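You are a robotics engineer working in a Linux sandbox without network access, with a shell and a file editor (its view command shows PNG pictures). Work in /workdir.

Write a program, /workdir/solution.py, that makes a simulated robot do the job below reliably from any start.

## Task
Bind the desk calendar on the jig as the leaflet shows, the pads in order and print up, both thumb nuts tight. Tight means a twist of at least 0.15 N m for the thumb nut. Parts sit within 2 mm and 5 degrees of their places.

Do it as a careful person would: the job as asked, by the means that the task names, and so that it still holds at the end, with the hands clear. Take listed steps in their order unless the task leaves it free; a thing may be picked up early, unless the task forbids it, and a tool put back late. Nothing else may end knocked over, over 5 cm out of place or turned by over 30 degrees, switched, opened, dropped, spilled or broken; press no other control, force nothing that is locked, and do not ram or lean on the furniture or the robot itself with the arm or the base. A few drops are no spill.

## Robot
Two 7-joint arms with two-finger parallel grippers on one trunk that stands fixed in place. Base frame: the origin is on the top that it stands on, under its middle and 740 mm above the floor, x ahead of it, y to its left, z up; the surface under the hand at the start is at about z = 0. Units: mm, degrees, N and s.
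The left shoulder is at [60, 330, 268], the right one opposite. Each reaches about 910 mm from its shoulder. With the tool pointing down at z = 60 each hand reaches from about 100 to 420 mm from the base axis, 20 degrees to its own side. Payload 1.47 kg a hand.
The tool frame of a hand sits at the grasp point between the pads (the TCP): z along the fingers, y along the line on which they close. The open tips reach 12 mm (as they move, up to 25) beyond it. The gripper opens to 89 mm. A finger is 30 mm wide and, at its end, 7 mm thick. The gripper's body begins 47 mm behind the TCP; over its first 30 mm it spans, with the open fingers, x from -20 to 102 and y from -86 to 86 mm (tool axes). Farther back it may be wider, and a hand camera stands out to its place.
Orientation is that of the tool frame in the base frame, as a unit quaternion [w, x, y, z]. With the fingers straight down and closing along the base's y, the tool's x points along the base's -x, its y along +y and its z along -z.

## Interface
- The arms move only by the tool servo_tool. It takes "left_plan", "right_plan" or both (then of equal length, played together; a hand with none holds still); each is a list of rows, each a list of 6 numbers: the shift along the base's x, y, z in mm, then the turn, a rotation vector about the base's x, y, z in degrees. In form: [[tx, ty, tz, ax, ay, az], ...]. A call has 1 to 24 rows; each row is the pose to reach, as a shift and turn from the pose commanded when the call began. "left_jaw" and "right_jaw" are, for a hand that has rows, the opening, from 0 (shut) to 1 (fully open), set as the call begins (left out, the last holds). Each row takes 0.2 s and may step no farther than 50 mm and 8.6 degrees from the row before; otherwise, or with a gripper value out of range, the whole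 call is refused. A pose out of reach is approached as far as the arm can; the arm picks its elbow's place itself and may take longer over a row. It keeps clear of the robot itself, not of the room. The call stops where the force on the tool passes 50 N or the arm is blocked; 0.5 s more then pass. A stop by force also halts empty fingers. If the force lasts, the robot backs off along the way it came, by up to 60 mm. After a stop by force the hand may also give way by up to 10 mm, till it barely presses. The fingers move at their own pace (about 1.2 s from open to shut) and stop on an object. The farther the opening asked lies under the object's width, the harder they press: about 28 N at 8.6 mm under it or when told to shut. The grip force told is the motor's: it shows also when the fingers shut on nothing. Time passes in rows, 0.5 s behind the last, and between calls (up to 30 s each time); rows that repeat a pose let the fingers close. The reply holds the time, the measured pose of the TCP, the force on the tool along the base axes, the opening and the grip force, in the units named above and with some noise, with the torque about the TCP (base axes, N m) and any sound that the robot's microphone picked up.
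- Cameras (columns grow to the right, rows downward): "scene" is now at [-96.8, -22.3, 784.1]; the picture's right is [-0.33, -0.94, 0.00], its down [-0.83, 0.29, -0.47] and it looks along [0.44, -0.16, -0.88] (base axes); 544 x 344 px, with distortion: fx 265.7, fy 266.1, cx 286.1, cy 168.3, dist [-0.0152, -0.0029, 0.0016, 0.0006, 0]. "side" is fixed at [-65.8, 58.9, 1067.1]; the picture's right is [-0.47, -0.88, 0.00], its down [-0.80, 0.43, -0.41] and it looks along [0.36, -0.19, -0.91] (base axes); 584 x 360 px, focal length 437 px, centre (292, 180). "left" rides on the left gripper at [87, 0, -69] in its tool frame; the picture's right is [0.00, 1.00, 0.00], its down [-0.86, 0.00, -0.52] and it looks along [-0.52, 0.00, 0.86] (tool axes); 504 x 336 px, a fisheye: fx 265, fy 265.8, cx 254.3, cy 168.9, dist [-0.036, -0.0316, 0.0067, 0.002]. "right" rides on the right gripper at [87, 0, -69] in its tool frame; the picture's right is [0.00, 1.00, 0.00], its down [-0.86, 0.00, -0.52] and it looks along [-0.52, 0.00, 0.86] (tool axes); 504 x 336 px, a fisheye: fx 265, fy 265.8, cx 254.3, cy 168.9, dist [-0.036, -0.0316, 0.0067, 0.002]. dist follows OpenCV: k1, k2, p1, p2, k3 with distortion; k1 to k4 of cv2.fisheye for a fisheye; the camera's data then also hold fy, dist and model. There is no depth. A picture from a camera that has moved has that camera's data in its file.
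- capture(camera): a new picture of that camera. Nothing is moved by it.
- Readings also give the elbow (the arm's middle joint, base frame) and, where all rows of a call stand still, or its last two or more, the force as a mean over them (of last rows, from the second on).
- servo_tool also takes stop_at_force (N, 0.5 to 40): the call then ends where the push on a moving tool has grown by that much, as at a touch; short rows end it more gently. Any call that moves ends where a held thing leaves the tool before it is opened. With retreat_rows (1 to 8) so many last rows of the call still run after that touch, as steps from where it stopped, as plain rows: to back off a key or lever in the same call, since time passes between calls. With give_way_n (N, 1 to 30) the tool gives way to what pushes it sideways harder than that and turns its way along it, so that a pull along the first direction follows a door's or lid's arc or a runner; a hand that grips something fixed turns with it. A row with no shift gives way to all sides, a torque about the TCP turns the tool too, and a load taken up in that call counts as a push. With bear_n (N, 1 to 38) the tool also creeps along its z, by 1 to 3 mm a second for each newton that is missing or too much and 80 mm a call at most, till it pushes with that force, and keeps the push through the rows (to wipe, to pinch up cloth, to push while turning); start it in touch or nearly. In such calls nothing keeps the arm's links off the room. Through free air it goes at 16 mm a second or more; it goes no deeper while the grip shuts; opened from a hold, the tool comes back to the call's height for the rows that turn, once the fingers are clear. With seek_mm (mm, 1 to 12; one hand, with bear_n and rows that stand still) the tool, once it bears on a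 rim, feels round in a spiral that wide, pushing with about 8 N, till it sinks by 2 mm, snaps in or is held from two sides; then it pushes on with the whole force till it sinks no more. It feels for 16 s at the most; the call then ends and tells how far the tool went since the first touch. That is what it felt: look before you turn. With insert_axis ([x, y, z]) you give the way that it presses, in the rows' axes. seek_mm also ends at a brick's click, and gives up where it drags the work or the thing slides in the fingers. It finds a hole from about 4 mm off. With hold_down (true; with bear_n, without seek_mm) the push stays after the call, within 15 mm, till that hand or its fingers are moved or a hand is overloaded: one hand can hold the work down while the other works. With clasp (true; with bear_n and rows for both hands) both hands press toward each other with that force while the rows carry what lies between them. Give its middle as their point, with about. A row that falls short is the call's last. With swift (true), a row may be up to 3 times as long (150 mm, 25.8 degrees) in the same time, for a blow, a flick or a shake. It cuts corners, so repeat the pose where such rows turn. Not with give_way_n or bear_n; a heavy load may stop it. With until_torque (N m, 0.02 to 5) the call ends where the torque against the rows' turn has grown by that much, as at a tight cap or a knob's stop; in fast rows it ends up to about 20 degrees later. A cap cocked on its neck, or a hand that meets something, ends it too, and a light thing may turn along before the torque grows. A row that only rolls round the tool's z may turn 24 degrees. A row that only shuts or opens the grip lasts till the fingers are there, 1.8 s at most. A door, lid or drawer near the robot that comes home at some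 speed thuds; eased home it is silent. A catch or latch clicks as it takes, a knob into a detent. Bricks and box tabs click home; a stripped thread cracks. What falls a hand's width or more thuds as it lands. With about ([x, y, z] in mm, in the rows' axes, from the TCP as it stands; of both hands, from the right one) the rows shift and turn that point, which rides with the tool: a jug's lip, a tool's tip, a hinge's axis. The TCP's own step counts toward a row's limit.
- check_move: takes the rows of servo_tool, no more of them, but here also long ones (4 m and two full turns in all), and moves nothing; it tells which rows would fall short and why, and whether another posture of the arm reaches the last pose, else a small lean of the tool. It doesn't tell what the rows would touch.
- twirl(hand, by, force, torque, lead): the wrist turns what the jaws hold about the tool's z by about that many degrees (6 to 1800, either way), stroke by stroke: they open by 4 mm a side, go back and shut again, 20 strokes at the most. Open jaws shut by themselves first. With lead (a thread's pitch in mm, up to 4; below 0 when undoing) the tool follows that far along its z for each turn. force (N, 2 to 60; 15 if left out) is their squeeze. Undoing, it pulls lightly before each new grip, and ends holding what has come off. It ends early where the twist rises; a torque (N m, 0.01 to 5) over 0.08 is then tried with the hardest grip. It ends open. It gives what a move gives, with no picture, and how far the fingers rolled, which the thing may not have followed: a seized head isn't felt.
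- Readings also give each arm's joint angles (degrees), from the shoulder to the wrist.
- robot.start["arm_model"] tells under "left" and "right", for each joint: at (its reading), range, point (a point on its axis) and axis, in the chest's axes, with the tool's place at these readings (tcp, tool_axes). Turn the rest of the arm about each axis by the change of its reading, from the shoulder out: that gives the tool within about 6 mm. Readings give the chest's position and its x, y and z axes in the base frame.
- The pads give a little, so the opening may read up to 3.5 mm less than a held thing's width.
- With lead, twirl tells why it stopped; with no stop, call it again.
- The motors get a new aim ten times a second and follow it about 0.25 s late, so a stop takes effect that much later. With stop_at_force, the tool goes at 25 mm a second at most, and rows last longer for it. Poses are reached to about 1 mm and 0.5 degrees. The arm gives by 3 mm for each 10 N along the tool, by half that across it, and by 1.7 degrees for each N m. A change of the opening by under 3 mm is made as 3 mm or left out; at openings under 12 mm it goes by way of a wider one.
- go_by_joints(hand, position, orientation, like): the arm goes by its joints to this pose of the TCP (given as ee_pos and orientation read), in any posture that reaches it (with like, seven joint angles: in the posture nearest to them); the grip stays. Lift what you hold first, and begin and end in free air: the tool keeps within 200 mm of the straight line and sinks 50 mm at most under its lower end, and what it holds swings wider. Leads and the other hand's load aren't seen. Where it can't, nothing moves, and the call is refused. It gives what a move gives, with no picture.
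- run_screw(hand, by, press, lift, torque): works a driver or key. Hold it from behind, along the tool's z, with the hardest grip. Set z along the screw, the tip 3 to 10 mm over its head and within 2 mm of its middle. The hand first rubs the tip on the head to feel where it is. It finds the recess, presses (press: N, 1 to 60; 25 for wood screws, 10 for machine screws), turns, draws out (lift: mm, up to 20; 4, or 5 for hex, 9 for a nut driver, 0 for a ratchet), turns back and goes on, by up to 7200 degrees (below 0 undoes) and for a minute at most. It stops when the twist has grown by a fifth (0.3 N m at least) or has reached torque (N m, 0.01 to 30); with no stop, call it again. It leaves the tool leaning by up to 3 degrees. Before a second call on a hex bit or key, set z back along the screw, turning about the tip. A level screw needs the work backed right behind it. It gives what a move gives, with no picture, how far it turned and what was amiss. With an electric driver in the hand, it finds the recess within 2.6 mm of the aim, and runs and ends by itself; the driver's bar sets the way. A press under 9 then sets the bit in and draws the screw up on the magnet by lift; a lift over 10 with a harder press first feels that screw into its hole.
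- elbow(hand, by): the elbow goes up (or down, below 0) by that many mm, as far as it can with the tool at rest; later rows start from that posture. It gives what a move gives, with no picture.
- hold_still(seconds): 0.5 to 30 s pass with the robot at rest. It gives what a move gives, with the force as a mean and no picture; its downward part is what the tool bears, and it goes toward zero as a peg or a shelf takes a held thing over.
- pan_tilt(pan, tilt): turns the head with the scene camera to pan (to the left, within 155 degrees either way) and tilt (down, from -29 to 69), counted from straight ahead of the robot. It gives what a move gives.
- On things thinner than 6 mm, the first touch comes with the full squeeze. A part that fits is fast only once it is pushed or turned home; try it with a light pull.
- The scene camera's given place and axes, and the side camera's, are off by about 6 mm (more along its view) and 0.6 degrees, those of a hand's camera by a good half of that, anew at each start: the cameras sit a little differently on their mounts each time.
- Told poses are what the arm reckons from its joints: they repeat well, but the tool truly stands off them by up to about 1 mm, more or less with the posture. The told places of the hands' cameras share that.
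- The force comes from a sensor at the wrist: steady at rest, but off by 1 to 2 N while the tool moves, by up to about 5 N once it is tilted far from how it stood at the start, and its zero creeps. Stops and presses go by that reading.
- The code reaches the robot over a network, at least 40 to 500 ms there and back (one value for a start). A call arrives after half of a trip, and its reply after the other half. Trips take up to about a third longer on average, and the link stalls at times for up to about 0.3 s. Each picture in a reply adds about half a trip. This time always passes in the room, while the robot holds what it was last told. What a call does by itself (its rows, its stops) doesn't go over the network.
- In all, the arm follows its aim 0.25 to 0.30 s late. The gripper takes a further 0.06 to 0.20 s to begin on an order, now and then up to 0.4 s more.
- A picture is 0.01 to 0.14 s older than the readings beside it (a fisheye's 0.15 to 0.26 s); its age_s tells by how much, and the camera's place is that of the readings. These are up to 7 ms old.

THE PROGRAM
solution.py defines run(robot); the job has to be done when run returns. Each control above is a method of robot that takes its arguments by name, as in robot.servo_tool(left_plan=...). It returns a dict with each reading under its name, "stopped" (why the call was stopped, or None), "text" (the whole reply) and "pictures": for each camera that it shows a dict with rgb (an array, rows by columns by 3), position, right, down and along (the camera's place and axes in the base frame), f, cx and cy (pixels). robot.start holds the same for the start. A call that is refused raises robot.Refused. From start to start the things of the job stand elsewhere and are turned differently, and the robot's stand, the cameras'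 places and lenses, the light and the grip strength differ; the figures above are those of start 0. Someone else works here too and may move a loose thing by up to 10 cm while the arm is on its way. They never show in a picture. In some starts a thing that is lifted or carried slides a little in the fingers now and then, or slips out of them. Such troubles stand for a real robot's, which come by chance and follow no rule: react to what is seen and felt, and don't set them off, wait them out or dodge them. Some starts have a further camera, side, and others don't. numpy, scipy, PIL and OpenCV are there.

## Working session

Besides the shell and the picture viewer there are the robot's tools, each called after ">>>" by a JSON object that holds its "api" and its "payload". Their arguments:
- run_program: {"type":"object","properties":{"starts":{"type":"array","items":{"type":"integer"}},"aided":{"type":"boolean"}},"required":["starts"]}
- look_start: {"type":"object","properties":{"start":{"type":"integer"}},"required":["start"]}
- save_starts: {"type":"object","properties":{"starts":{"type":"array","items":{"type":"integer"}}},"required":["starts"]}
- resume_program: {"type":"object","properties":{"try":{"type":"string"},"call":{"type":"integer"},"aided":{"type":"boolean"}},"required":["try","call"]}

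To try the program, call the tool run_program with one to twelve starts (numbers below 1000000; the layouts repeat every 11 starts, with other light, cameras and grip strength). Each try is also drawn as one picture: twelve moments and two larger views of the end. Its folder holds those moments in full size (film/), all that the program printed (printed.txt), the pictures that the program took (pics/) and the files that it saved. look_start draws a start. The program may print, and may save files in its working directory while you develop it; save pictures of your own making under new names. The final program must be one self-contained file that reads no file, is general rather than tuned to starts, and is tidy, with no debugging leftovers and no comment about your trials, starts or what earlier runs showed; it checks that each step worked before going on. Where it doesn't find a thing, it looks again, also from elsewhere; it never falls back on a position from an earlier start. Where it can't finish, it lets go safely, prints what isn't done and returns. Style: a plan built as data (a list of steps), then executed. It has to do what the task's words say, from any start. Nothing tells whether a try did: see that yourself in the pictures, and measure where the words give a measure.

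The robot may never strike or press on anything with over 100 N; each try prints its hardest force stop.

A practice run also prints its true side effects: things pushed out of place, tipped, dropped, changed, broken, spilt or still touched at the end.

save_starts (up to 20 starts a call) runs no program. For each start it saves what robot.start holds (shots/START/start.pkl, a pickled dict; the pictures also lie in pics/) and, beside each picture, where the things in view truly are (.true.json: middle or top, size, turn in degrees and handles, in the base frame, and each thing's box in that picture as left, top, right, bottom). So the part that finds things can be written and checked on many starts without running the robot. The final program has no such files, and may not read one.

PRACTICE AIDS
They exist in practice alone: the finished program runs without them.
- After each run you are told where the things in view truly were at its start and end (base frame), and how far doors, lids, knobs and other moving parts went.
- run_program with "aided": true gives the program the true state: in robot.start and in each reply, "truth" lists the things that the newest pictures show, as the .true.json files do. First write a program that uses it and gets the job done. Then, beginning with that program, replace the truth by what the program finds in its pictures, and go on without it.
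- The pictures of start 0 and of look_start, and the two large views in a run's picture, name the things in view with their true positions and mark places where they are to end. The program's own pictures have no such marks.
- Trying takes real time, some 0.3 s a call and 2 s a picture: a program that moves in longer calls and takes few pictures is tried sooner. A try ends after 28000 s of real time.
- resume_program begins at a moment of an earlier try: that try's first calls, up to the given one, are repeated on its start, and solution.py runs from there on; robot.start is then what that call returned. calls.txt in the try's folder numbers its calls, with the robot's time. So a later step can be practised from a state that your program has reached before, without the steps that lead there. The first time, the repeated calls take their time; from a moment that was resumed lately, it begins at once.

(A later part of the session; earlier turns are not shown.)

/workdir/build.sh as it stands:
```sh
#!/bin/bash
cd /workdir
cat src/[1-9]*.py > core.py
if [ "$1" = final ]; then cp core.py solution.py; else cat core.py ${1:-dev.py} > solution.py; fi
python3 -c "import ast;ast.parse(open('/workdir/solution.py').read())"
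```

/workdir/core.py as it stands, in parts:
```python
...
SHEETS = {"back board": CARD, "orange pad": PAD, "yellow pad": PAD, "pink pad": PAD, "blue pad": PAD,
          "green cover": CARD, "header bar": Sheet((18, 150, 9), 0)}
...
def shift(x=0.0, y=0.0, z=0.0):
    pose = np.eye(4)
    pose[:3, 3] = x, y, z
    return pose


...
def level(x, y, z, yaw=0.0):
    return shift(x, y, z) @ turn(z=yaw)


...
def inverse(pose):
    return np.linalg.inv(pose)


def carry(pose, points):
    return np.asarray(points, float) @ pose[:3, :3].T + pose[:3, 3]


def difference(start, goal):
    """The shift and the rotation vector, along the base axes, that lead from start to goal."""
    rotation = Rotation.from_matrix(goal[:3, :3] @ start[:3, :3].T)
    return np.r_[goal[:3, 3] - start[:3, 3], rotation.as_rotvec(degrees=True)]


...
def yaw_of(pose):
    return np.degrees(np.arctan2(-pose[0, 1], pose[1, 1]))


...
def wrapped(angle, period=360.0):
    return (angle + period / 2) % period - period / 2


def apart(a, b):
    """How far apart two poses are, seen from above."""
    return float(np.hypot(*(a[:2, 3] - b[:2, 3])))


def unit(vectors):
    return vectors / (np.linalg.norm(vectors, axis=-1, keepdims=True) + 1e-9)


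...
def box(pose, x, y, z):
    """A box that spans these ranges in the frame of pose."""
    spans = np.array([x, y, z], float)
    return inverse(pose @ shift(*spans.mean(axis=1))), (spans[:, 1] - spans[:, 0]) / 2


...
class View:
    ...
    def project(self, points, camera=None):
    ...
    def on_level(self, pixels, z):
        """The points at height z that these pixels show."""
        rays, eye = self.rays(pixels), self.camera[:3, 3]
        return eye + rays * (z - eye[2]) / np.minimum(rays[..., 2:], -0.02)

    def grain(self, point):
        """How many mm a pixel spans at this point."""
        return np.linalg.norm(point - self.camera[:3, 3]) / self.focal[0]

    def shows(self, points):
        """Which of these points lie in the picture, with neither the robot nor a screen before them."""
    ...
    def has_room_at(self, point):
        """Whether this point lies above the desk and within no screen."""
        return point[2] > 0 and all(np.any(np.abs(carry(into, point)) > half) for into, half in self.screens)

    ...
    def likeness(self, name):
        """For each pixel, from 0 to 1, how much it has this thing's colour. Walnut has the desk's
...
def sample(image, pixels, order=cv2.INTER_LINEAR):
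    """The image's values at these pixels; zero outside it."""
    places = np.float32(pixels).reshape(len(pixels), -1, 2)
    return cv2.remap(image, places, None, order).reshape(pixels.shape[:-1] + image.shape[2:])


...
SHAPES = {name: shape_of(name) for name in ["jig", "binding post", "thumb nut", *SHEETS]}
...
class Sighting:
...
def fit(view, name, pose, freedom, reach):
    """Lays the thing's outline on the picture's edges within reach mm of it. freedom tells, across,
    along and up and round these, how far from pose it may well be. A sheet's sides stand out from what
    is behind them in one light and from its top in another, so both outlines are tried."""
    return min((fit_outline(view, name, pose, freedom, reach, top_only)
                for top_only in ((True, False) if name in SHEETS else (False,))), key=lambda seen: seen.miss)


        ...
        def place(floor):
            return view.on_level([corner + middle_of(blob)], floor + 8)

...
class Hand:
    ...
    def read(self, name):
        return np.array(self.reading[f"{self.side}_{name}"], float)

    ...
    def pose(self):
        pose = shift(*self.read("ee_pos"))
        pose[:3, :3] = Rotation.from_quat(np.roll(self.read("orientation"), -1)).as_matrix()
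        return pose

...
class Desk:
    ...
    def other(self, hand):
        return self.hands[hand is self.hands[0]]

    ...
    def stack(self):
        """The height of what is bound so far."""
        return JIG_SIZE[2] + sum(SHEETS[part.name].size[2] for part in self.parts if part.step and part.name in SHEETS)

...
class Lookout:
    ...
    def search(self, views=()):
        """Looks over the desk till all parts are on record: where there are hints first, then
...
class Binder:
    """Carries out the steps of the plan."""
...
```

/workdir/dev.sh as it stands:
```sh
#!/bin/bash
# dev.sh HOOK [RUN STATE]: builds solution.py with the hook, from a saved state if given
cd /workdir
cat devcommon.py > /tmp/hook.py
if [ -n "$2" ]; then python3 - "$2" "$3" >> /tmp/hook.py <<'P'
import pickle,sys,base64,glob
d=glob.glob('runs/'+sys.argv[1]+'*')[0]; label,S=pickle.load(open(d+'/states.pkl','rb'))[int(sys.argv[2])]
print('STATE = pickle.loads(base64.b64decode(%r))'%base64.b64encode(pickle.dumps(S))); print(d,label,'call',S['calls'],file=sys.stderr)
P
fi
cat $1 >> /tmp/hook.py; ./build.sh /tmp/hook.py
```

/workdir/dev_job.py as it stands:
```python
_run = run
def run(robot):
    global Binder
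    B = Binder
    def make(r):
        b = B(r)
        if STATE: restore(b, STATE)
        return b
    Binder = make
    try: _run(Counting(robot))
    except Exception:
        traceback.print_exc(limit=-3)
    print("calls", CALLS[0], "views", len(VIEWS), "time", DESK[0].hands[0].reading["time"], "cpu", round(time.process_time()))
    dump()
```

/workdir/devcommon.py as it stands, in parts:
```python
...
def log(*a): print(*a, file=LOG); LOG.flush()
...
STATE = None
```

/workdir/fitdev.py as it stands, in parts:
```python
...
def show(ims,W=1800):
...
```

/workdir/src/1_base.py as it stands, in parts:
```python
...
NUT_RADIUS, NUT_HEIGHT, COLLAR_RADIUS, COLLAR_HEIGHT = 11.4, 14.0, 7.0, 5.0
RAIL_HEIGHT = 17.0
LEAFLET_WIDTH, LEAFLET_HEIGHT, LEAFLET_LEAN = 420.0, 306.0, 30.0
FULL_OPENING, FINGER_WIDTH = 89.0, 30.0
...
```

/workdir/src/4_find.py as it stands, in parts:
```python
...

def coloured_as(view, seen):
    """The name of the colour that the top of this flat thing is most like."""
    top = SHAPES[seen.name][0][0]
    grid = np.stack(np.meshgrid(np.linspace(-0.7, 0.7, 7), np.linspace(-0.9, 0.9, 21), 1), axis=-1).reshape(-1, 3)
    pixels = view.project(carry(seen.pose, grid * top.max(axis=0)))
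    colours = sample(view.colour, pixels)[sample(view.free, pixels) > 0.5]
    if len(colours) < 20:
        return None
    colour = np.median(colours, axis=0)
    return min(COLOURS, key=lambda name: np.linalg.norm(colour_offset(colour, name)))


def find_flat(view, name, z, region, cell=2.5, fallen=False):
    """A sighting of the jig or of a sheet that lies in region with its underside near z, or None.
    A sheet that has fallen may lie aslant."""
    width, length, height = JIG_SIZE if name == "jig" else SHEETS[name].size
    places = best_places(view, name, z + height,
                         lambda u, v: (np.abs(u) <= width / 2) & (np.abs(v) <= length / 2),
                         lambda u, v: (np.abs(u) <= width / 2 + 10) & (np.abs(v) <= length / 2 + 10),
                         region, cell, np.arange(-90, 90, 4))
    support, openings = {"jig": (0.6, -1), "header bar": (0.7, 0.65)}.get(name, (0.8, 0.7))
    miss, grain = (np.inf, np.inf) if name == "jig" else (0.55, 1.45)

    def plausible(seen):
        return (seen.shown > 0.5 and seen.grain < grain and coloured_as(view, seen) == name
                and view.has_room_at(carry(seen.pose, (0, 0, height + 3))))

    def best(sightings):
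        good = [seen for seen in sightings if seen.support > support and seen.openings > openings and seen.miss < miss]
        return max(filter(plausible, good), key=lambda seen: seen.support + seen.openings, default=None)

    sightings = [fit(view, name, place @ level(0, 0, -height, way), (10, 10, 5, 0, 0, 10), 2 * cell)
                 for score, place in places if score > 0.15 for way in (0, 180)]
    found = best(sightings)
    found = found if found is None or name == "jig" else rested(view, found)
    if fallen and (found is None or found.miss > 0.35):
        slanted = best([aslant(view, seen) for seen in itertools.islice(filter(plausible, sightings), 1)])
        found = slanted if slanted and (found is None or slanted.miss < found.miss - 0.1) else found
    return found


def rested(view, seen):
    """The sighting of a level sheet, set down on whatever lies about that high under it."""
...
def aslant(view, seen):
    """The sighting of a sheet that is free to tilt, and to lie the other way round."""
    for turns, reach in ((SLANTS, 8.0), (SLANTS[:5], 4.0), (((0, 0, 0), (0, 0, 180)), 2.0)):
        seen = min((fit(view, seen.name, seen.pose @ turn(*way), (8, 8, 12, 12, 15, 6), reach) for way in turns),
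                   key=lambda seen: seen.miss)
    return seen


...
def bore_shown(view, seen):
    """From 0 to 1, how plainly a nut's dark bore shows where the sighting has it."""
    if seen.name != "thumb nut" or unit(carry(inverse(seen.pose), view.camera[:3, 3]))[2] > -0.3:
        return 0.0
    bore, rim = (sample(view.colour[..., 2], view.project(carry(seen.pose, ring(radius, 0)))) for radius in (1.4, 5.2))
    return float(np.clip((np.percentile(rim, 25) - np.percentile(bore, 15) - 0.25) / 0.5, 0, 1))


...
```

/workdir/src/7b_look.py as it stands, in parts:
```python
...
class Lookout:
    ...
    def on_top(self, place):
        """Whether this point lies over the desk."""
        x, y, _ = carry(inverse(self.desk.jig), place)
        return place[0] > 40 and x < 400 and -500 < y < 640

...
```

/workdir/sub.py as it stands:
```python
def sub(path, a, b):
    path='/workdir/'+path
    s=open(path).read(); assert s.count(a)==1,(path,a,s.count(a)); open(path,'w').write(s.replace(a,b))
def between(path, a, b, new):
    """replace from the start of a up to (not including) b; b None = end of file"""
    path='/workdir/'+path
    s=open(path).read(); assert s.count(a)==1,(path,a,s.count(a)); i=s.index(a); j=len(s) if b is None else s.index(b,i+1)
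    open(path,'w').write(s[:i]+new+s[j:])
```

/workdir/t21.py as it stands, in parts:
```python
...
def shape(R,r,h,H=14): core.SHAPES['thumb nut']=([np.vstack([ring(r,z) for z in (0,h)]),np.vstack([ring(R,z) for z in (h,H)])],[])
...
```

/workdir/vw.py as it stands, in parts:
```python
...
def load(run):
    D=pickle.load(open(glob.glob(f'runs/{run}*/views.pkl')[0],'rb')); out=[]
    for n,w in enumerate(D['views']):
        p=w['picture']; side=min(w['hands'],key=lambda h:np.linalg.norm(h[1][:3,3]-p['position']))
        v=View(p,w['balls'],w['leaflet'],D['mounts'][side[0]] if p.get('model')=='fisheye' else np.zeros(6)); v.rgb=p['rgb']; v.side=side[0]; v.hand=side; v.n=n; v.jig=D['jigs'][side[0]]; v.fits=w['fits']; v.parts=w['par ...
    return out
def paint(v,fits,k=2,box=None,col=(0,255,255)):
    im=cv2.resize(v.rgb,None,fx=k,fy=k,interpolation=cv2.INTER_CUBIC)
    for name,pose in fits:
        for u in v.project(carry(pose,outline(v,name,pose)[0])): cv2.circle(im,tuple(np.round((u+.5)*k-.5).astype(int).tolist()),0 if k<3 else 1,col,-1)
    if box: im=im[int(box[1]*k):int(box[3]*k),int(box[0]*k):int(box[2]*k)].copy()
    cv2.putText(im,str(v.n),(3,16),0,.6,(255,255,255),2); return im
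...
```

View /tmp/m.png

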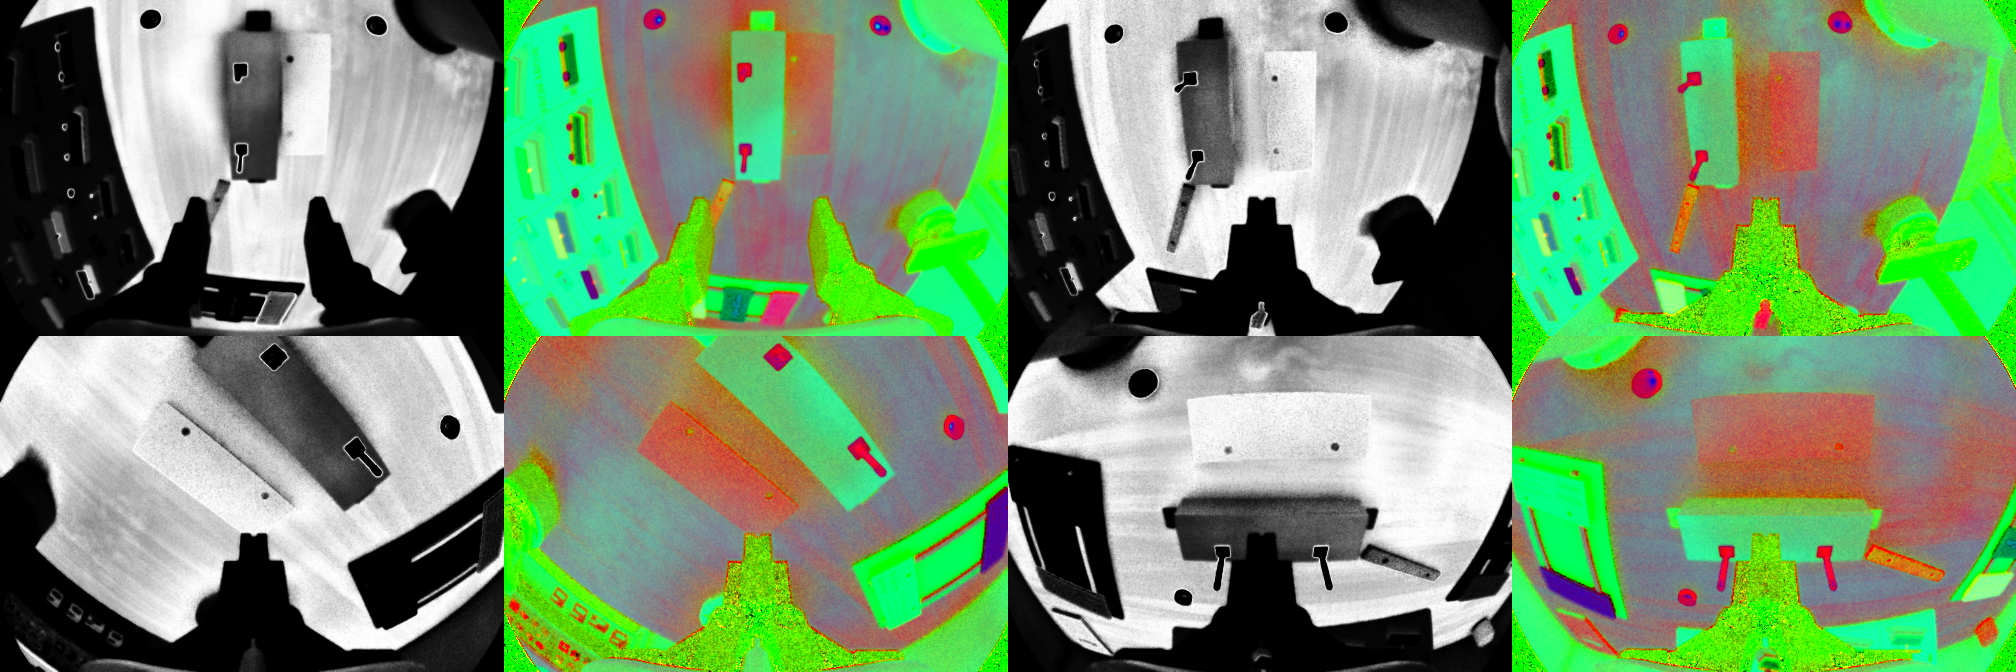

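```bash
cd /workdir && cat > t31.py <<'P'
from vw import *
import re
L=open('runs/025_start122/log.txt').read().split('\n'); n=None; F=[]
for l in L:
    m=re.search(r'capture.*view (\d+)',l)
    if m: n=int(m[1])
    if 'seen back' in l: F.append(n)
print(F)
V=load('025'); show([paint(V[n],[f for f in V[n].fits if f[0]=='back board'],1.5) for n in F[2:]],1560)
P
python3 t31.py
```

```text
[1, 2, 36, 95, 103, 136]
```

View /tmp/m.png

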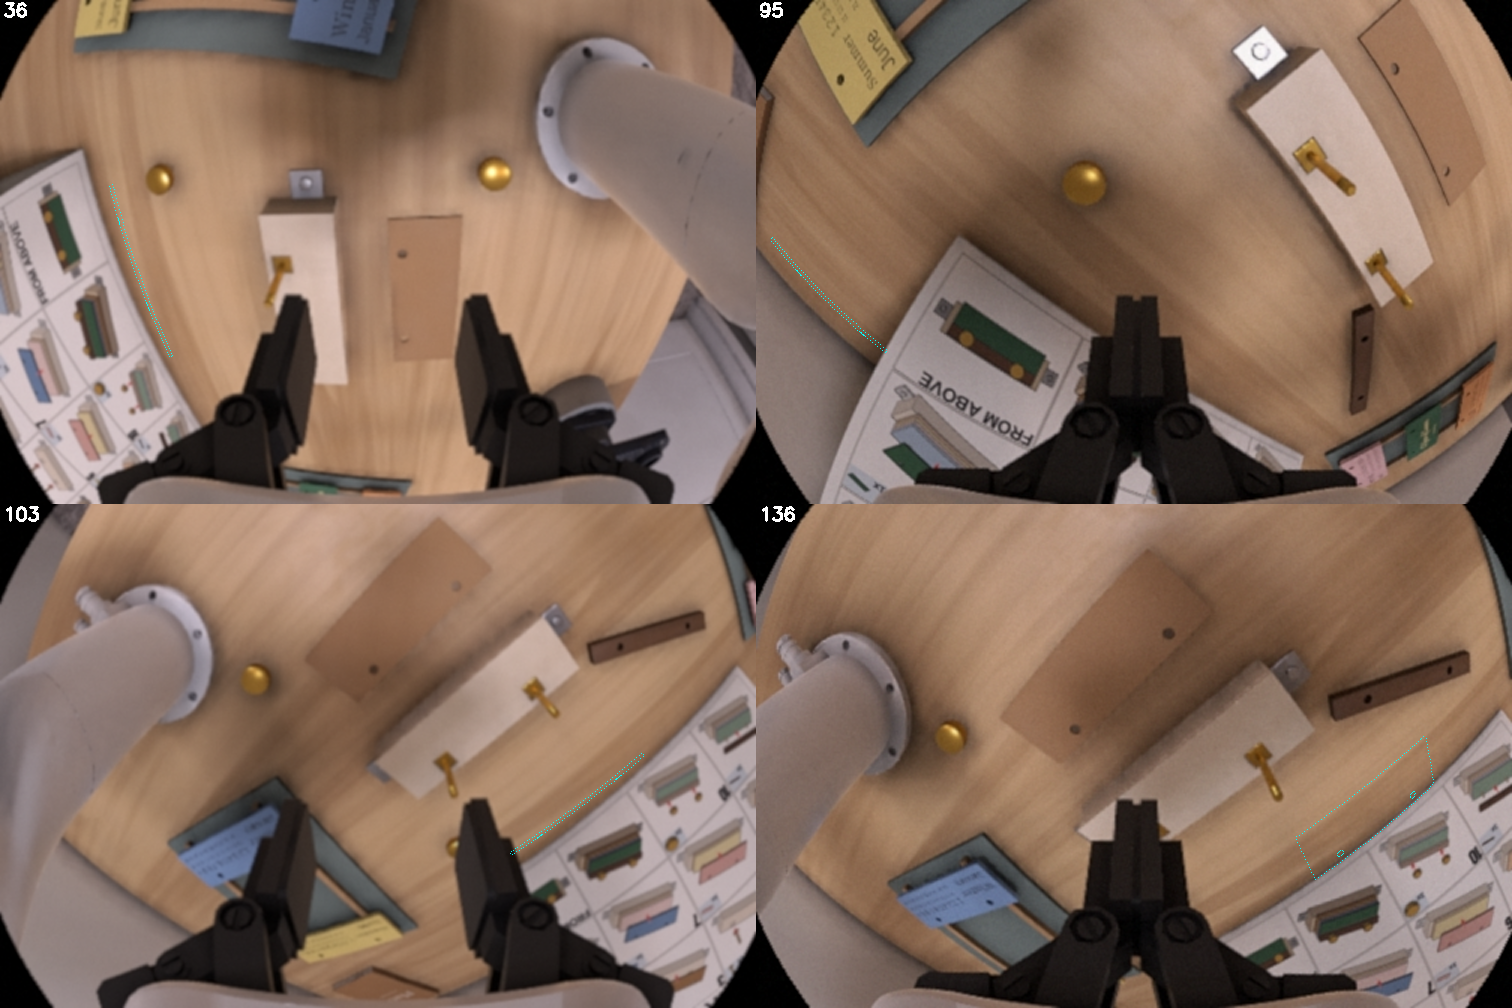

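```bash
cd /workdir && cat > t32.py <<'P'
from vw import *
import time
def framed_places(view, name, z, region, cell, count=3):
    x, y, reach = region
    width, length = (int(side / 2 / cell + 0.5) for side in SHEETS[name].size[:2])
    middle = int(reach / cell) + length + 3
    steps = np.arange(-middle, middle + 1) * cell
    grid = np.stack(np.meshgrid(steps, steps, 0, indexing="ij"), axis=-1)[:, :, 0]
    pixels = view.project(grid + (x, y, z))
    top = np.dstack([sample(view.colour, pixels) * np.float32(W), sample(view.likeness(name) * view.free, pixels)])
    places = []
    for yaw in range(-90, 90, 3):
        turned = cv2.warpAffine(top, cv2.getRotationMatrix2D((middle, middle), -yaw, 1), top.shape[:2])
        sides = []
        for axis, half, run in ((0, width, (2 * length - 4, 1)), (1, length, (1, 2 * width - 2))):
            line = cv2.blur(turned[..., :3], run)
            step = np.linalg.norm(np.roll(line, 1, axis) - np.roll(line, -1, axis), axis=-1)
            step = np.minimum(cv2.dilate(step, np.ones((3, 3))) / CAP, 1)
            sides += [np.roll(step, way * half, axis) for way in (1, -1)]
        score = np.sort(sides, axis=0)[:K].mean(axis=0) * cv2.blur(turned[..., 3], (2 * length - 2, 2 * width - 2)) ** PW
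        best = np.unravel_index(score.argmax(), score.shape)
        places.append((score[best], level(x, y, z, yaw) @ shift(*grid[best])))
    places.sort(key=lambda place: -place[0])
    return [place for index, place in enumerate(places) if all(apart(place[1], other[1]) > 20 for other in places[:index])][:count]
V=load('025'); tr=level(192,-169,0,3); name='back board'
U=[v for v in V[3:] if v.shows(carry(tr,np.vstack(SHAPES[name][0]))).all() and v.grain(tr[:3,3])<1.4]
print(len(U)); U=U[:30]
for W,CAP,K,PW in (((1,1,1),.12,2,3),((2,2,.5),.12,2,3),((2,2,.5),.12,3,3),((2,2,.5),.08,2,5),((3,2,.4),.15,1,3),((3,1,.4),.15,2,3)):
    R=[];t0=time.time()
    for v in U:
        P=framed_places(v,name,8,(*v.on_level([v.centre - (0, 40)], 0)[0, :2], 280),3.0,6)
        r=[i for i,(s,p) in enumerate(P) if apart(p,tr)<15 and abs(wrapped(yaw_of(p)-3,180))<6]
        R.append('%d:%.2f/%.2f'%(r[0],P[r[0]][0],P[1 if r[0]==0 else 0][0]) if r else '-')
    print(W,CAP,K,PW,'%.2fs'%((time.time()-t0)/len(U)),' '.join(R))
P
python3 t32.py
```

```text
25
(1, 1, 1) 0.12 2 3 0.95s 2:0.59/0.71 0:0.69/0.56 0:0.87/0.59 - 0:0.58/0.54 1:0.63/0.68 0:0.86/0.45 3:0.54/0.64 0:0.78/0.52 0:0.80/0.47 0:0.82/0.66 0:0.75/0.53 0:0.69/0.63 0:0.75/0.37 0:0.57/0.56 0:0.84/0.84 2:0.52/0.57 0:0.79/0.48 - 0:0.64/0.51 0:0.65/0.36 0:0.89/0.62 0:0.81/0.52 0:0.80/0.37 0:0.73/0.50
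(2, 2, 0.5) 0.12 2 3 0.99s 0:0.62/0.49 0:0.61/0.45 0:0.87/0.60 0:0.64/0.61 0:0.69/0.57 3:0.56/0.74 0:0.86/0.38 2:0.56/0.62 0:0.76/0.44 0:0.71/0.46 0:0.82/0.63 0:0.77/0.59 0:0.74/0.54 0:0.75/0.41 0:0.67/0.56 0:0.84/0.56 3:0.50/0.61 0:0.69/0.46 - 0:0.60/0.42 0:0.65/0.46 0:0.89/0.65 0:0.81/0.44 0:0.80/0.40 0:0.80/0.53
(2, 2, 0.5) 0.12 3 3 0.98s 0:0.66/0.55 0:0.67/0.51 0:0.87/0.65 0:0.67/0.64 0:0.73/0.60 - 0:0.86/0.40 3:0.59/0.71 0:0.76/0.47 0:0.74/0.53 0:0.82/0.71 0:0.79/0.60 0:0.78/0.55 0:0.75/0.45 0:0.73/0.58 0:0.84/0.65 4:0.51/0.63 0:0.72/0.54 - 0:0.67/0.46 0:0.65/0.56 0:0.89/0.68 0:0.81/0.48 0:0.80/0.46 0:0.80/0.54
(2, 2, 0.5) 0.08 2 5 0.95s 0:0.58/0.54 0:0.61/0.51 0:0.79/0.66 3:0.60/0.64 0:0.72/0.54 - 0:0.77/0.33 - 0:0.66/0.38 0:0.69/0.40 0:0.75/0.67 0:0.74/0.59 0:0.75/0.47 0:0.62/0.37 0:0.74/0.49 0:0.75/0.67 - 0:0.69/0.43 - 0:0.67/0.37 0:0.50/0.42 0:0.82/0.59 0:0.70/0.42 0:0.69/0.36 0:0.70/0.51
(3, 2, 0.4) 0.15 1 3 0.94s 0:0.56/0.43 0:0.44/0.44 0:0.87/0.48 0:0.60/0.56 0:0.62/0.54 2:0.42/0.67 0:0.86/0.29 0:0.48/0.48 0:0.72/0.34 0:0.62/0.27 0:0.82/0.38 0:0.76/0.48 0:0.71/0.44 0:0.75/0.37 0:0.65/0.56 0:0.84/0.53 2:0.46/0.51 0:0.58/0.27 4:0.33/0.40 0:0.50/0.34 0:0.65/0.39 0:0.89/0.54 0:0.78/0.35 0:0.80/0.37 0:0.80/0.46
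(3, 1, 0.4) 0.15 2 3 0.94s 0:0.62/0.38 0:0.61/0.37 0:0.87/0.46 0:0.60/0.51 0:0.67/0.46 1:0.47/0.62 0:0.84/0.31 0:0.55/0.47 0:0.74/0.34 0:0.68/0.36 0:0.79/0.43 0:0.77/0.41 0:0.74/0.29 0:0.75/0.28 0:0.64/0.49 0:0.84/0.48 0:0.46/0.41 0:0.66/0.34 - 0:0.54/0.32 0:0.65/0.26 0:0.88/0.43 0:0.74/0.30 0:0.79/0.34 0:0.78/0.36
```

```bash
cd /workdir && python3 - <<'P'
from sub import sub, between
sub('src/4_find.py','''def coloured_as(view, seen):''','''def framed_places(view, name, z, region, cell, count=3):
    """As best_places, but going by the edges round all four sides of a sheet: kraft card hardly
    differs from the desk in colour."""
    x, y, reach = region
    width, length = (round(side / 2 / cell) for side in SHEETS[name].size[:2])
    middle = int(reach / cell) + length + 3
    steps = np.arange(-middle, middle + 1) * cell
    grid = np.stack(np.meshgrid(steps, steps, 0, indexing="ij"), axis=-1)[:, :, 0]
    picture = np.dstack([view.colour * np.float32([20, 7, 2.7]), view.likeness(name) * view.free])
    top, places = sample(picture, view.project(grid + (x, y, z))), []
    for yaw in range(-90, 90, 3):
        turned, sides = cv2.warpAffine(top, cv2.getRotationMatrix2D((middle, middle), -yaw, 1), top.shape[:2]), []
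        for axis, half, run in ((0, width, (2 * length - 4, 1)), (1, length, (1, 2 * width - 2))):
            line = cv2.blur(turned[..., :3], run)
            edge = np.linalg.norm(np.roll(line, 1, axis) - np.roll(line, -1, axis), axis=-1)
            edge = np.minimum(cv2.dilate(edge, np.ones((3, 3))), 1)
            sides += [np.roll(edge, way * half, axis) for way in (1, -1)]
        score = np.sort(sides, axis=0)[:2].mean(axis=0) * cv2.blur(turned[..., 3], (2 * length - 2, 2 * width - 2)) ** 3
        best = np.unravel_index(score.argmax(), score.shape)
        places.append((score[best], level(x, y, z, yaw) @ shift(*grid[best])))
    places.sort(key=lambda place: -place[0])
    return [(score, pose) for index, (score, pose) in enumerate(places)
            if all(apart(pose, better) > 20 for _, better in places[:index])][:count]


def facing(view, pose):
    """The cosine of the angle between a thing's z and the way to the camera."""
    return unit(carry(inverse(pose), view.camera[:3, 3]))[2]


def coloured_as(view, seen):''')
sub('src/4_find.py','''                         region, cell, np.arange(-90, 90, 4))
''','''                         region, cell, np.arange(-90, 90, 4))
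    if name == "back board":
        places = framed_places(view, name, z + height, region, cell) + places[:2]
''')
sub('src/4_find.py','''        return (seen.shown > 0.5 and seen.grain < grain and coloured_as(view, seen) == name
                and view''','''        return (seen.shown > 0.5 and seen.grain < grain and facing(view, seen.pose) > 0.4
                and coloured_as(view, seen) == name and view''')
sub('src/4_find.py','unit(carry(inverse(seen.pose), view.camera[:3, 3]))[2] > -0.3','facing(view, seen.pose) > -0.3')
P
./build.sh final; cat > t33.py <<'P'
from vw import *
from multiprocessing import Pool
V=load('025'); tr=level(192,-169,0,3); name='back board'
def job(n):
    v=V[n]; v.screens=[box(v.jig,(-26,26),(-85,85),(0,30))]
    vis=v.shows(carry(tr,np.vstack(SHAPES[name][0]))).all() and v.grain(tr[:3,3])<1.4
    s=find_flat(v,name,10,(*v.on_level([v.centre-(0,40)],0)[0,:2],280),3.0,True)
    if s is None: return '%d:miss'%n if vis else ''
    return '.' if np.abs(difference(tr,s.pose)).max()<4 else '%d:BAD%s'%(n,difference(tr,s.pose).round())
with Pool(2) as P: print(' '.join(filter(None,P.map(job,list(range(3,60))+[95,103,136]))))
P
time python3 t33.py; nproc; head -20 t1.py
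```

```text
. . . . 33:miss . 35:miss 37:miss . . . . 103:miss .
2
from core import *
import pickle,json,core
np.set_printoptions(precision=2,suppress=True,linewidth=200)
def start_view(i,cam):
    S=pickle.load(open(f'shots/{i}/start.pkl','rb'))
    if cam not in S['pictures']: return None,S
    C=[MAST_BALLS[:9,:3]];R=[MAST_BALLS[:9,3]]
    for h in('left','right'):
        c,r=Arm(h,S).balls(S[h+'_joint angles'],89); C.append(c[0]);R.append(r)
    return View(S['pictures'][cam],(np.vstack(C),np.concatenate(R))),S
def truth(i):
    T={}
    import glob
    for f in glob.glob(f'shots/{i if i<31 else i%11}/pics/*.true.json'):
        for t in json.load(open(f))['things']: t['name']=t['name'].replace('walnut ',''); T[(t['name'],tuple(t['centre']))]=t
    return list(T.values())
def jigof(i): return level(*( (236,-123.5) if i%11==3 else (336,-173.5) if i%11>5 else (286,-173.5)),0)
if __name__=='__main__':
    st={}
    w0=core.wood_among
real	2m7.078s
user	3m44.479s
sys	0m2.098s
```

```bash
cd /workdir && cat > t34.py <<'P'
from vw import *
V=load('025'); tr=level(192,-169,0,3); name='back board'; ims=[]
for n in (33,35,37,103):
    v=V[n]; P=framed_places(v,name,13,(*v.on_level([v.centre-(0,40)],0)[0,:2],280),3.0)
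    print(n,[(round(float(s),2),p[:2,3].round().tolist(),round(yaw_of(p))) for s,p in P])
    s=fit(v,name,tr,(10,10,5,0,0,10),3.0); print('   true fit',s.pose[:3,3].round(1),'%.2f %.2f %.2f g%.2f'%(s.support,s.openings,s.miss,s.grain),coloured_as(v,s))
    for sc,p in P[:1]:
        for way in (0,180):
            s=fit(v, name, p @ level(0, 0, -3, way), (10, 10, 5, 0, 0, 10), 6); print('     ',s.pose[:3,3].round(1),'%.2f %.2f %.2f'%(s.support,s.openings,s.miss),coloured_as(v,s))
    ims.append(paint(v,[(name,s.pose)],1.5))
show(ims,1560)
P
python3 t34.py
```

```text
33 [(0.57, [190.0, -176.0], 0), (0.47, [395.0, -243.0], -87), (0.44, [481.0, -359.0], -81)]
   true fit [ 191.9 -169.4    1. ] 0.71 0.92 0.56 g0.92 back board
      [ 191.9 -168.1   -0.3] 0.71 0.92 0.58 back board
      [ 192.  -170.3    1.8] 0.73 0.00 0.71 back board
35 [(0.67, [-58.0, -421.0], 0), (0.57, [-55.0, -399.0], -6), (0.52, [-79.0, -407.0], -27)]
   true fit [ 191.5 -167.8    0.8] 0.96 0.71 0.28 g1.15 back board
      [ -59.3 -419.8   15.8] 0.54 0.00 0.98 back board
      [ -58.4 -418.7   17.2] 0.56 0.21 0.93 back board
37 [(0.83, [205.0, -173.0], 0), (0.3, [407.0, 82.0], 66), (0.15, [401.0, -242.0], -75)]
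   true fit [ 192.8 -169.3    0.7] 1.00 0.62 0.21 g1.30 back board
      [ 193.  -169.3    0.9] 1.00 0.58 0.23 back board
      [ 193.  -169.3    0.9] 1.00 0.00 0.30 back board
103 [(0.68, [189.0, -168.0], 3), (0.47, [522.0, -556.0], -87), (0.42, [542.0, -411.0], 78)]
   true fit [ 191.7 -168.5    0.2] 0.79 1.00 0.45 g1.13 back board
      [ 191.6 -168.5    0.4] 0.79 1.00 0.45 back board
      [ 191.6 -168.5    0.2] 0.79 0.00 0.62 back board
```

View /tmp/m.png

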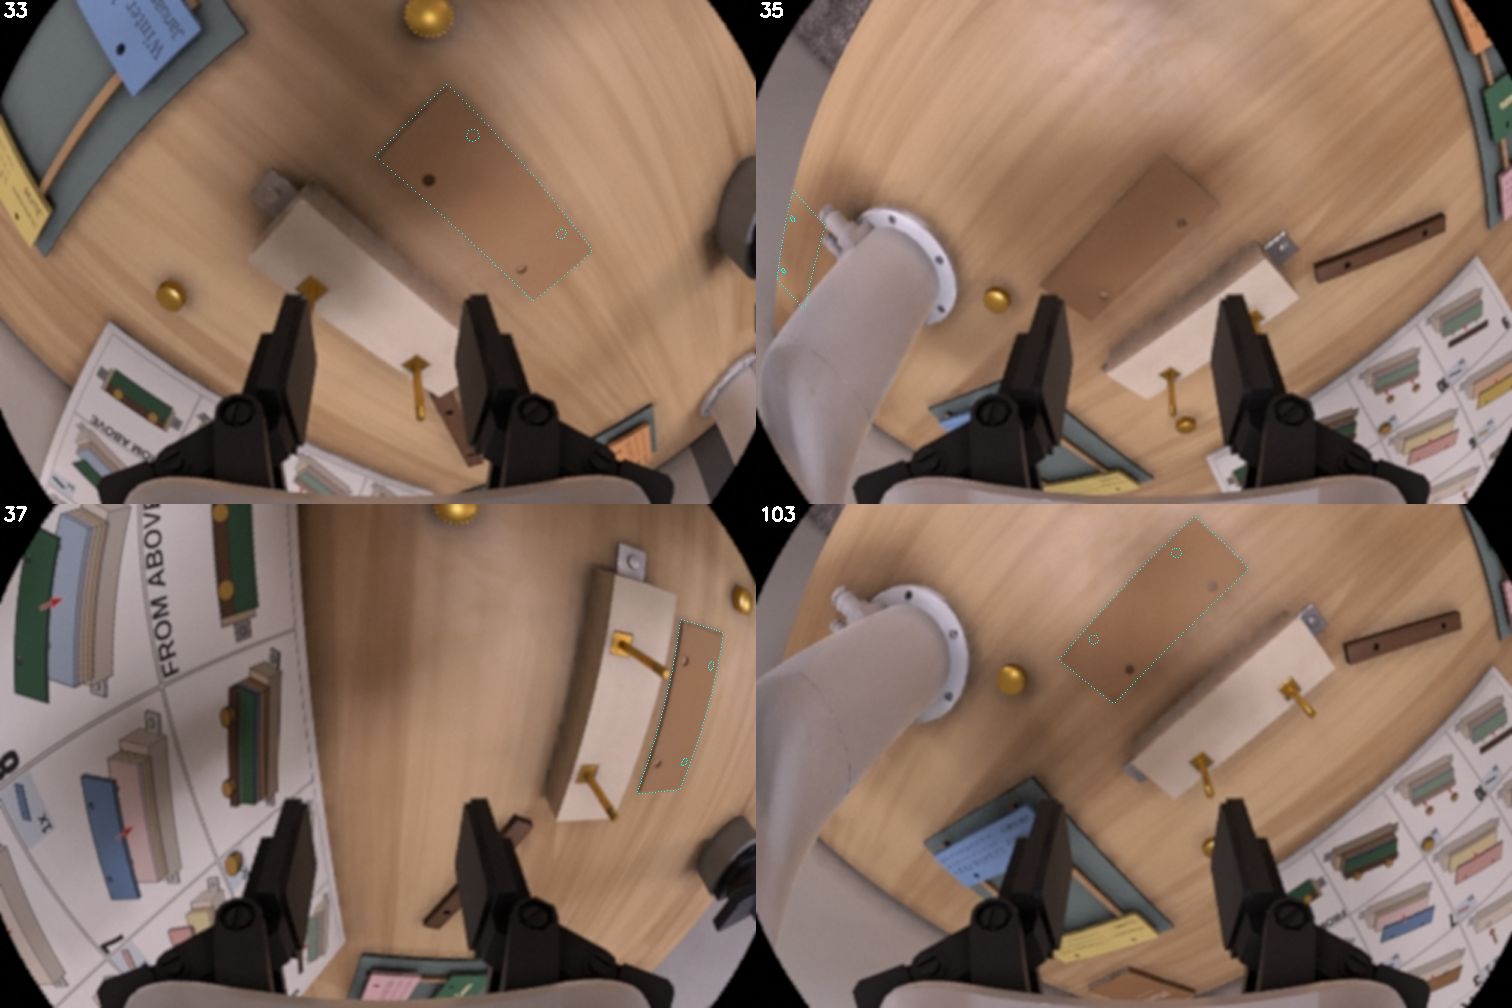

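```bash
cd /workdir && python3 - <<'P'
from sub import sub, between
sub('src/4_find.py','''    top, places = sample(picture, view.project(grid + (x, y, z))), []
''','''    top, places = sample(picture, view.project(grid + (x, y, z))), []
    top[x + steps < DESK_BEGINS, :, 3] = 0
''')
sub('src/1_base.py','RAIL_HEIGHT = 17.0\n','RAIL_HEIGHT, DESK_BEGINS = 17.0, 40.0\n')
sub('src/7b_look.py','place[0] > 40 and','place[0] > DESK_BEGINS and')
sub('src/4_find.py','''    support, openings = {"jig": (0.6, -1), "header bar": (0.7, 0.65)}.get(name, (0.8, 0.7))
    miss, grain = (np.inf, np.inf) if name == "jig" else (0.55, 1.45)''','''    support, with_openings = {"jig": (0.6, 0.0), "header bar": (0.7, 1.45)}.get(name, (0.68, 1.55))
    miss, grain = (np.inf, np.inf) if name == "jig" else (0.58, 1.45)''')
sub('src/4_find.py','''        good = [seen for seen in sightings if seen.support > support and seen.openings > openings and seen.miss < miss]
''','''        good = [seen for seen in sightings
                if seen.support > max(support, with_openings - seen.openings) and seen.miss < miss]
''')
P
./build.sh final; time python3 t28.py 017_start0 017_start1 017_start2 019_start114 020_start114 021_start114 022_start114 023_start114
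```

```text
017_start1 2 back board [ 95.8 279.5  -0.3] 15 tilt 0 g0.97 m0.54 s0.90 sh0.89
017_start1 9 header bar [-16.5 -37.   17.2] 1 tilt 27 g1.36 m0.35 s0.94 sh0.60
017_start1 16 back board [ 95.  279.   -0.3] 15 tilt 0 g1.02 m0.57 s0.87 sh0.81
017_start0 13 header bar missed g1.19
017_start0 15 orange pad [ -0.  -36.2  -5.6] 178 tilt 12 g1.38 m0.34 s0.85 sh0.63
017_start0 16 blue pad [-2.8 23.9  3.3] -2 tilt 6 g1.24 m0.32 s0.89 sh0.67
020_start114 0 green cover [  5.  -29.8  -7.8] -4 tilt 6 g1.39 m0.40 s0.81 sh0.77
020_start114 1 orange pad missed g1.22
017_start2 1 orange pad [  4.7 -44.5  -4.9] 174 tilt 14 g1.39 m0.35 s0.83 sh0.70
017_start2 2 header bar missed g1.00
021_start114 26 header bar [-0.6 -2.  -1.2] -1 tilt 4 g1.38 m0.12 s1.00 sh0.55
021_start114 27 header bar [198.5 311.8  -0.5] 55 tilt 0 g1.31 m0.62 s0.76 sh0.85
022_start114 0 pink pad [ -8.3 -37.5   5.8] -178 tilt 2 g1.43 m0.33 s0.91 sh0.58
022_start114 8 orange pad missed g1.13
022_start114 15 orange pad missed g1.13
023_start114 26 pink pad [ -8.8 -11.    6.7] 1 tilt 2 g1.41 m0.25 s0.98 sh0.96multiprocessing.pool.RemoteTraceback: 
"""
Traceback (most recent call last):
  File "/workdir/t28.py", line 6, in job
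    C=collections.Counter(); s=int(run.split('start')[1]); V=load(run); D=pickle.load(open(glob.glob(f'runs/{run}*/views.pkl')[0],'rb'))
                                                             ~~~~^^^^^
  File "/workdir/vw.py", line 5, in load
    D=pickle.load(open(glob.glob(f'runs/{run}*/views.pkl')[0],'rb')); out=[]
                       ~~~~~~~~~~~~~~~~~~~~~~~~~~~~~~~~~~~^^^
IndexError: list index out of range
"""

The above exception was the direct cause of the following exception:

Traceback (most recent call last):
  File "/workdir/t28.py", line 24, in <module>
    with Pool(2) as P: print(sorted(sum(P.map(job,runs,1),collections.Counter()).items(),key=str))
                                        ~~~~~^^^^^^^^^^^^
IndexError: list index out of range

real	8m4.629s
user	14m27.807s
sys	0m2.332s
```

```bash
cd /workdir && cat > t34.py <<'P'
from vw import *
ims=[]
for run,n,name in (('017_start1',2,'back board'),('017_start1',16,'back board'),('021_start114',27,'header bar'),('022_start114',8,'orange pad')):
    v=load(run)[n]; v.screens=[box(v.jig,(-26,26),(-85,85),(0,30))]
    s=find_flat(v,name,0 if name=='header bar' else 10,(*v.on_level([v.centre-(0,40)],0)[0,:2],280),3.0,True)
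    if s: print(s.pose[:3,3],s.support,s.openings,s.miss)
    ims.append(paint(v,[(name,s.pose)] if s else [],1.5))
show(ims,1560)
P
python3 t34.py
```

```text
[ 424.85 -184.5    17.22] 0.8951612903225806 0.5 0.5360061687059685
[ 424.05 -184.96   17.21] 0.868421052631579 0.6666666666666666 0.5712455333716138
[379.49 303.8    0.02] 0.7647058823529411 0.5833333333333334 0.6223569750418497
```

View /tmp/m.png

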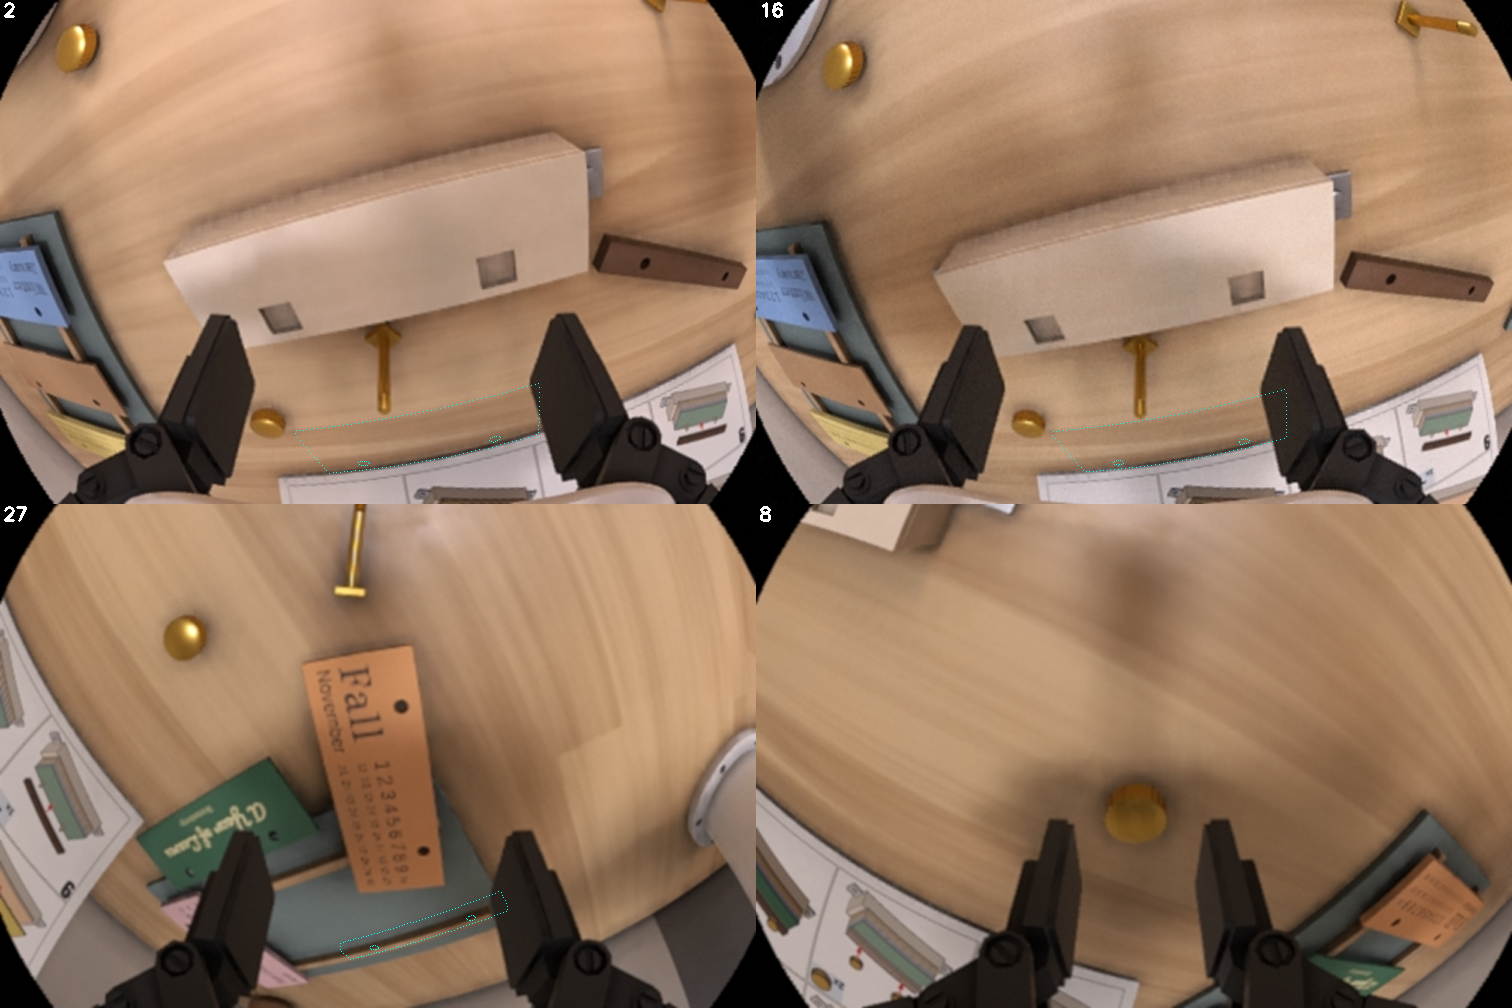

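```bash
cd /workdir && python3 - <<'P'
from sub import sub, between
between('src/4_find.py','    support, with_openings = {','def rested(view, seen)','''    least, coarsest = {"jig": (0.6, np.inf), "header bar": (1.0, 1.45)}.get(name, (1.15, 1.45))

    def plausible(seen):
        return (seen.shown > 0.5 and seen.grain < coarsest and facing(view, seen.pose) > 0.4
                and coloured_as(view, seen) == name and view.has_room_at(carry(seen.pose, (0, 0, height + 3))))

    def best(sightings):
        good = [seen for seen in sightings
                if (seen.support if name == "jig" else seen.support + seen.openings - seen.miss) > least]
        return max(filter(plausible, good), key=lambda seen: seen.support + seen.openings, default=None)

    sightings = [fit(view, name, place @ level(0, 0, -height, way), (10, 10, 5, 0, 0, 10), 2 * cell)
                 for score, place in places if score > 0.15 for way in (0, 180)]
    found = best(sightings)
    found = found if found is None or name == "jig" else best([rested(view, found)])
    if fallen and (found is None or found.miss > 0.35):
        slanted = best([aslant(view, seen) for seen in itertools.islice(filter(plausible, sightings), 1)])
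        if slanted and slanted.shown > 0.7 and (found is None or slanted.miss < found.miss - 0.1):
            return slanted
    return found


''')
P
./build.sh final; ls runs/019* runs/02[0-3]* | grep -c views; (time python3 t28.py 017_start0 017_start1 017_start2 020_start114 021_start114 022_start114 023_start114) > /tmp/t28.out 2>&1 &
sleep 560; cat /tmp/t28.out
```

```text
4
017_start0 13 header bar missed g1.19
020_start114 0 green cover [  5.  -29.8  -7.8] -4 tilt 6 g1.39 m0.40 s0.81 sh0.77
020_start114 1 orange pad missed g1.22
017_start2 2 header bar missed g1.00
017_start2 8 header bar missed g0.98
017_start2 12 header bar missed g1.01
022_start114 8 orange pad missed g1.13
022_start114 15 orange pad missed g1.13
023_start114 26 pink pad [ -8.8 -11.    6.7] 1 tilt 2 g1.41 m0.25 s0.98 sh0.96
[('calls', 347), ('time', 822.0362861156464), (('back board', 'ok'), 3), (('blue pad', 'ok'), 9), (('green cover', 'BAD'), 1), (('green cover', 'ok'), 17), (('header bar', 'missed'), 4), (('header bar', 'ok'), 45), (('orange pad', 'missed'), 3), (('orange pad', 'ok'), 22), (('pink pad', 'BAD'), 1), (('pink pad', 'ok'), 9)]

real	7m22.833s
user	13m21.918s
sys	0m2.351s
```

```bash
cd /workdir && cat > only.sh <<'P'
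#!/bin/bash
# only.sh "names" RUN STATE [extra python]
cat > /tmp/h.py <<Q
TRIES = 4
_to_do = Binder.to_do
Binder.to_do = lambda self: [s for s in _to_do(self) if s[0] in "$1".split(",")]
$4
Q
cat dev_job.py >> /tmp/h.py; ./dev.sh /tmp/h.py $2 $3
P
chmod +x only.sh; ./only.sh "back board" 024_start122 6
```

```text
runs/024_start122 ('bind', 'back board', None) call 149
```

>>> {"api": "resume_program", "payload": {"try": "024_start122", "call": 149}}

```text
start 122: the program ran to its end; ended at 427 s after 59 calls; force stops 0; side effects: none; picture: runs/026_start122/film.png
truly, at the start (base frame, mm): back board middle [329.0, -464.0, 19.0], turned -104.0 degrees; orange pad middle [241.0, 255.0, 20.0], turned -99.0 degrees; yellow pad middle [419.0, -486.0, 20.0], turned -104.0 degrees; pink pad middle [425.0, 225.0, 20.0], turned -99.0 degrees; blue pad middle [238.0, -442.0, 20.0], turned -104.0 degrees; green cover middle [333.0, 240.0, 19.0], turned -99.0 degrees; walnut header bar middle [354.0, -1.0, 5.0], turned -113.0 degrees; binding post middle [346.0, -188.0, 25.0], turned 123.0 degrees; binding post middle [199.0, -21.0, 25.0], turned 57.0 degrees; thumb nut middle [149.0, -281.0, 7.0], turned 55.0 degrees; thumb nut middle [401.0, -283.0, 7.0], turned -42.0 degrees; leaflet middle [573.0, -106.0, 133.0], turned -88.0 degrees; pad board middle [329.0, -464.0, 9.0], turned -104.0 degrees; pocket notebook middle [597.0, -580.0, 6.0], turned -86.0 degrees; pad board middle [333.0, 240.0, 9.0], turned -99.0 degrees
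truly, at the end (base frame, mm): back board middle [282.0, -175.0, 32.0], turned -90.0 degrees; orange pad middle [241.0, 255.0, 20.0], turned -99.0 degrees; yellow pad middle [419.0, -486.0, 20.0], turned -104.0 degrees; pink pad middle [425.0, 225.0, 20.0], turned -99.0 degrees; blue pad middle [238.0, -442.0, 20.0], turned -104.0 degrees; green cover middle [333.0, 240.0, 19.0], turned -99.0 degrees; walnut header bar middle [354.0, -1.0, 5.0], turned -113.0 degrees; binding post middle [300.0, -130.0, 51.0], turned 90.0 degrees; binding post middle [300.0, -220.0, 51.0], turned 0.0 degrees; thumb nut middle [149.0, -281.0, 7.0], turned 55.0 degrees; thumb nut middle [401.0, -283.0, 7.0], turned -42.0 degrees; pad board middle [333.0, 240.0, 9.0], turned -99.0 degrees; pad board middle [329.0, -464.0, 9.0], turned -104.0 degrees; twine ball middle [627.0, 390.0, 37.0], turned -86.0 degrees; pocket notebook middle [597.0, -580.0, 6.0], turned -86.0 degrees; leaflet middle [573.0, -106.0, 133.0], turned -88.0 degrees
Setback: the fingers did not close on the back board.
The calendar is bound.
calls 208 views 11 time 426.6 cpu 48
```

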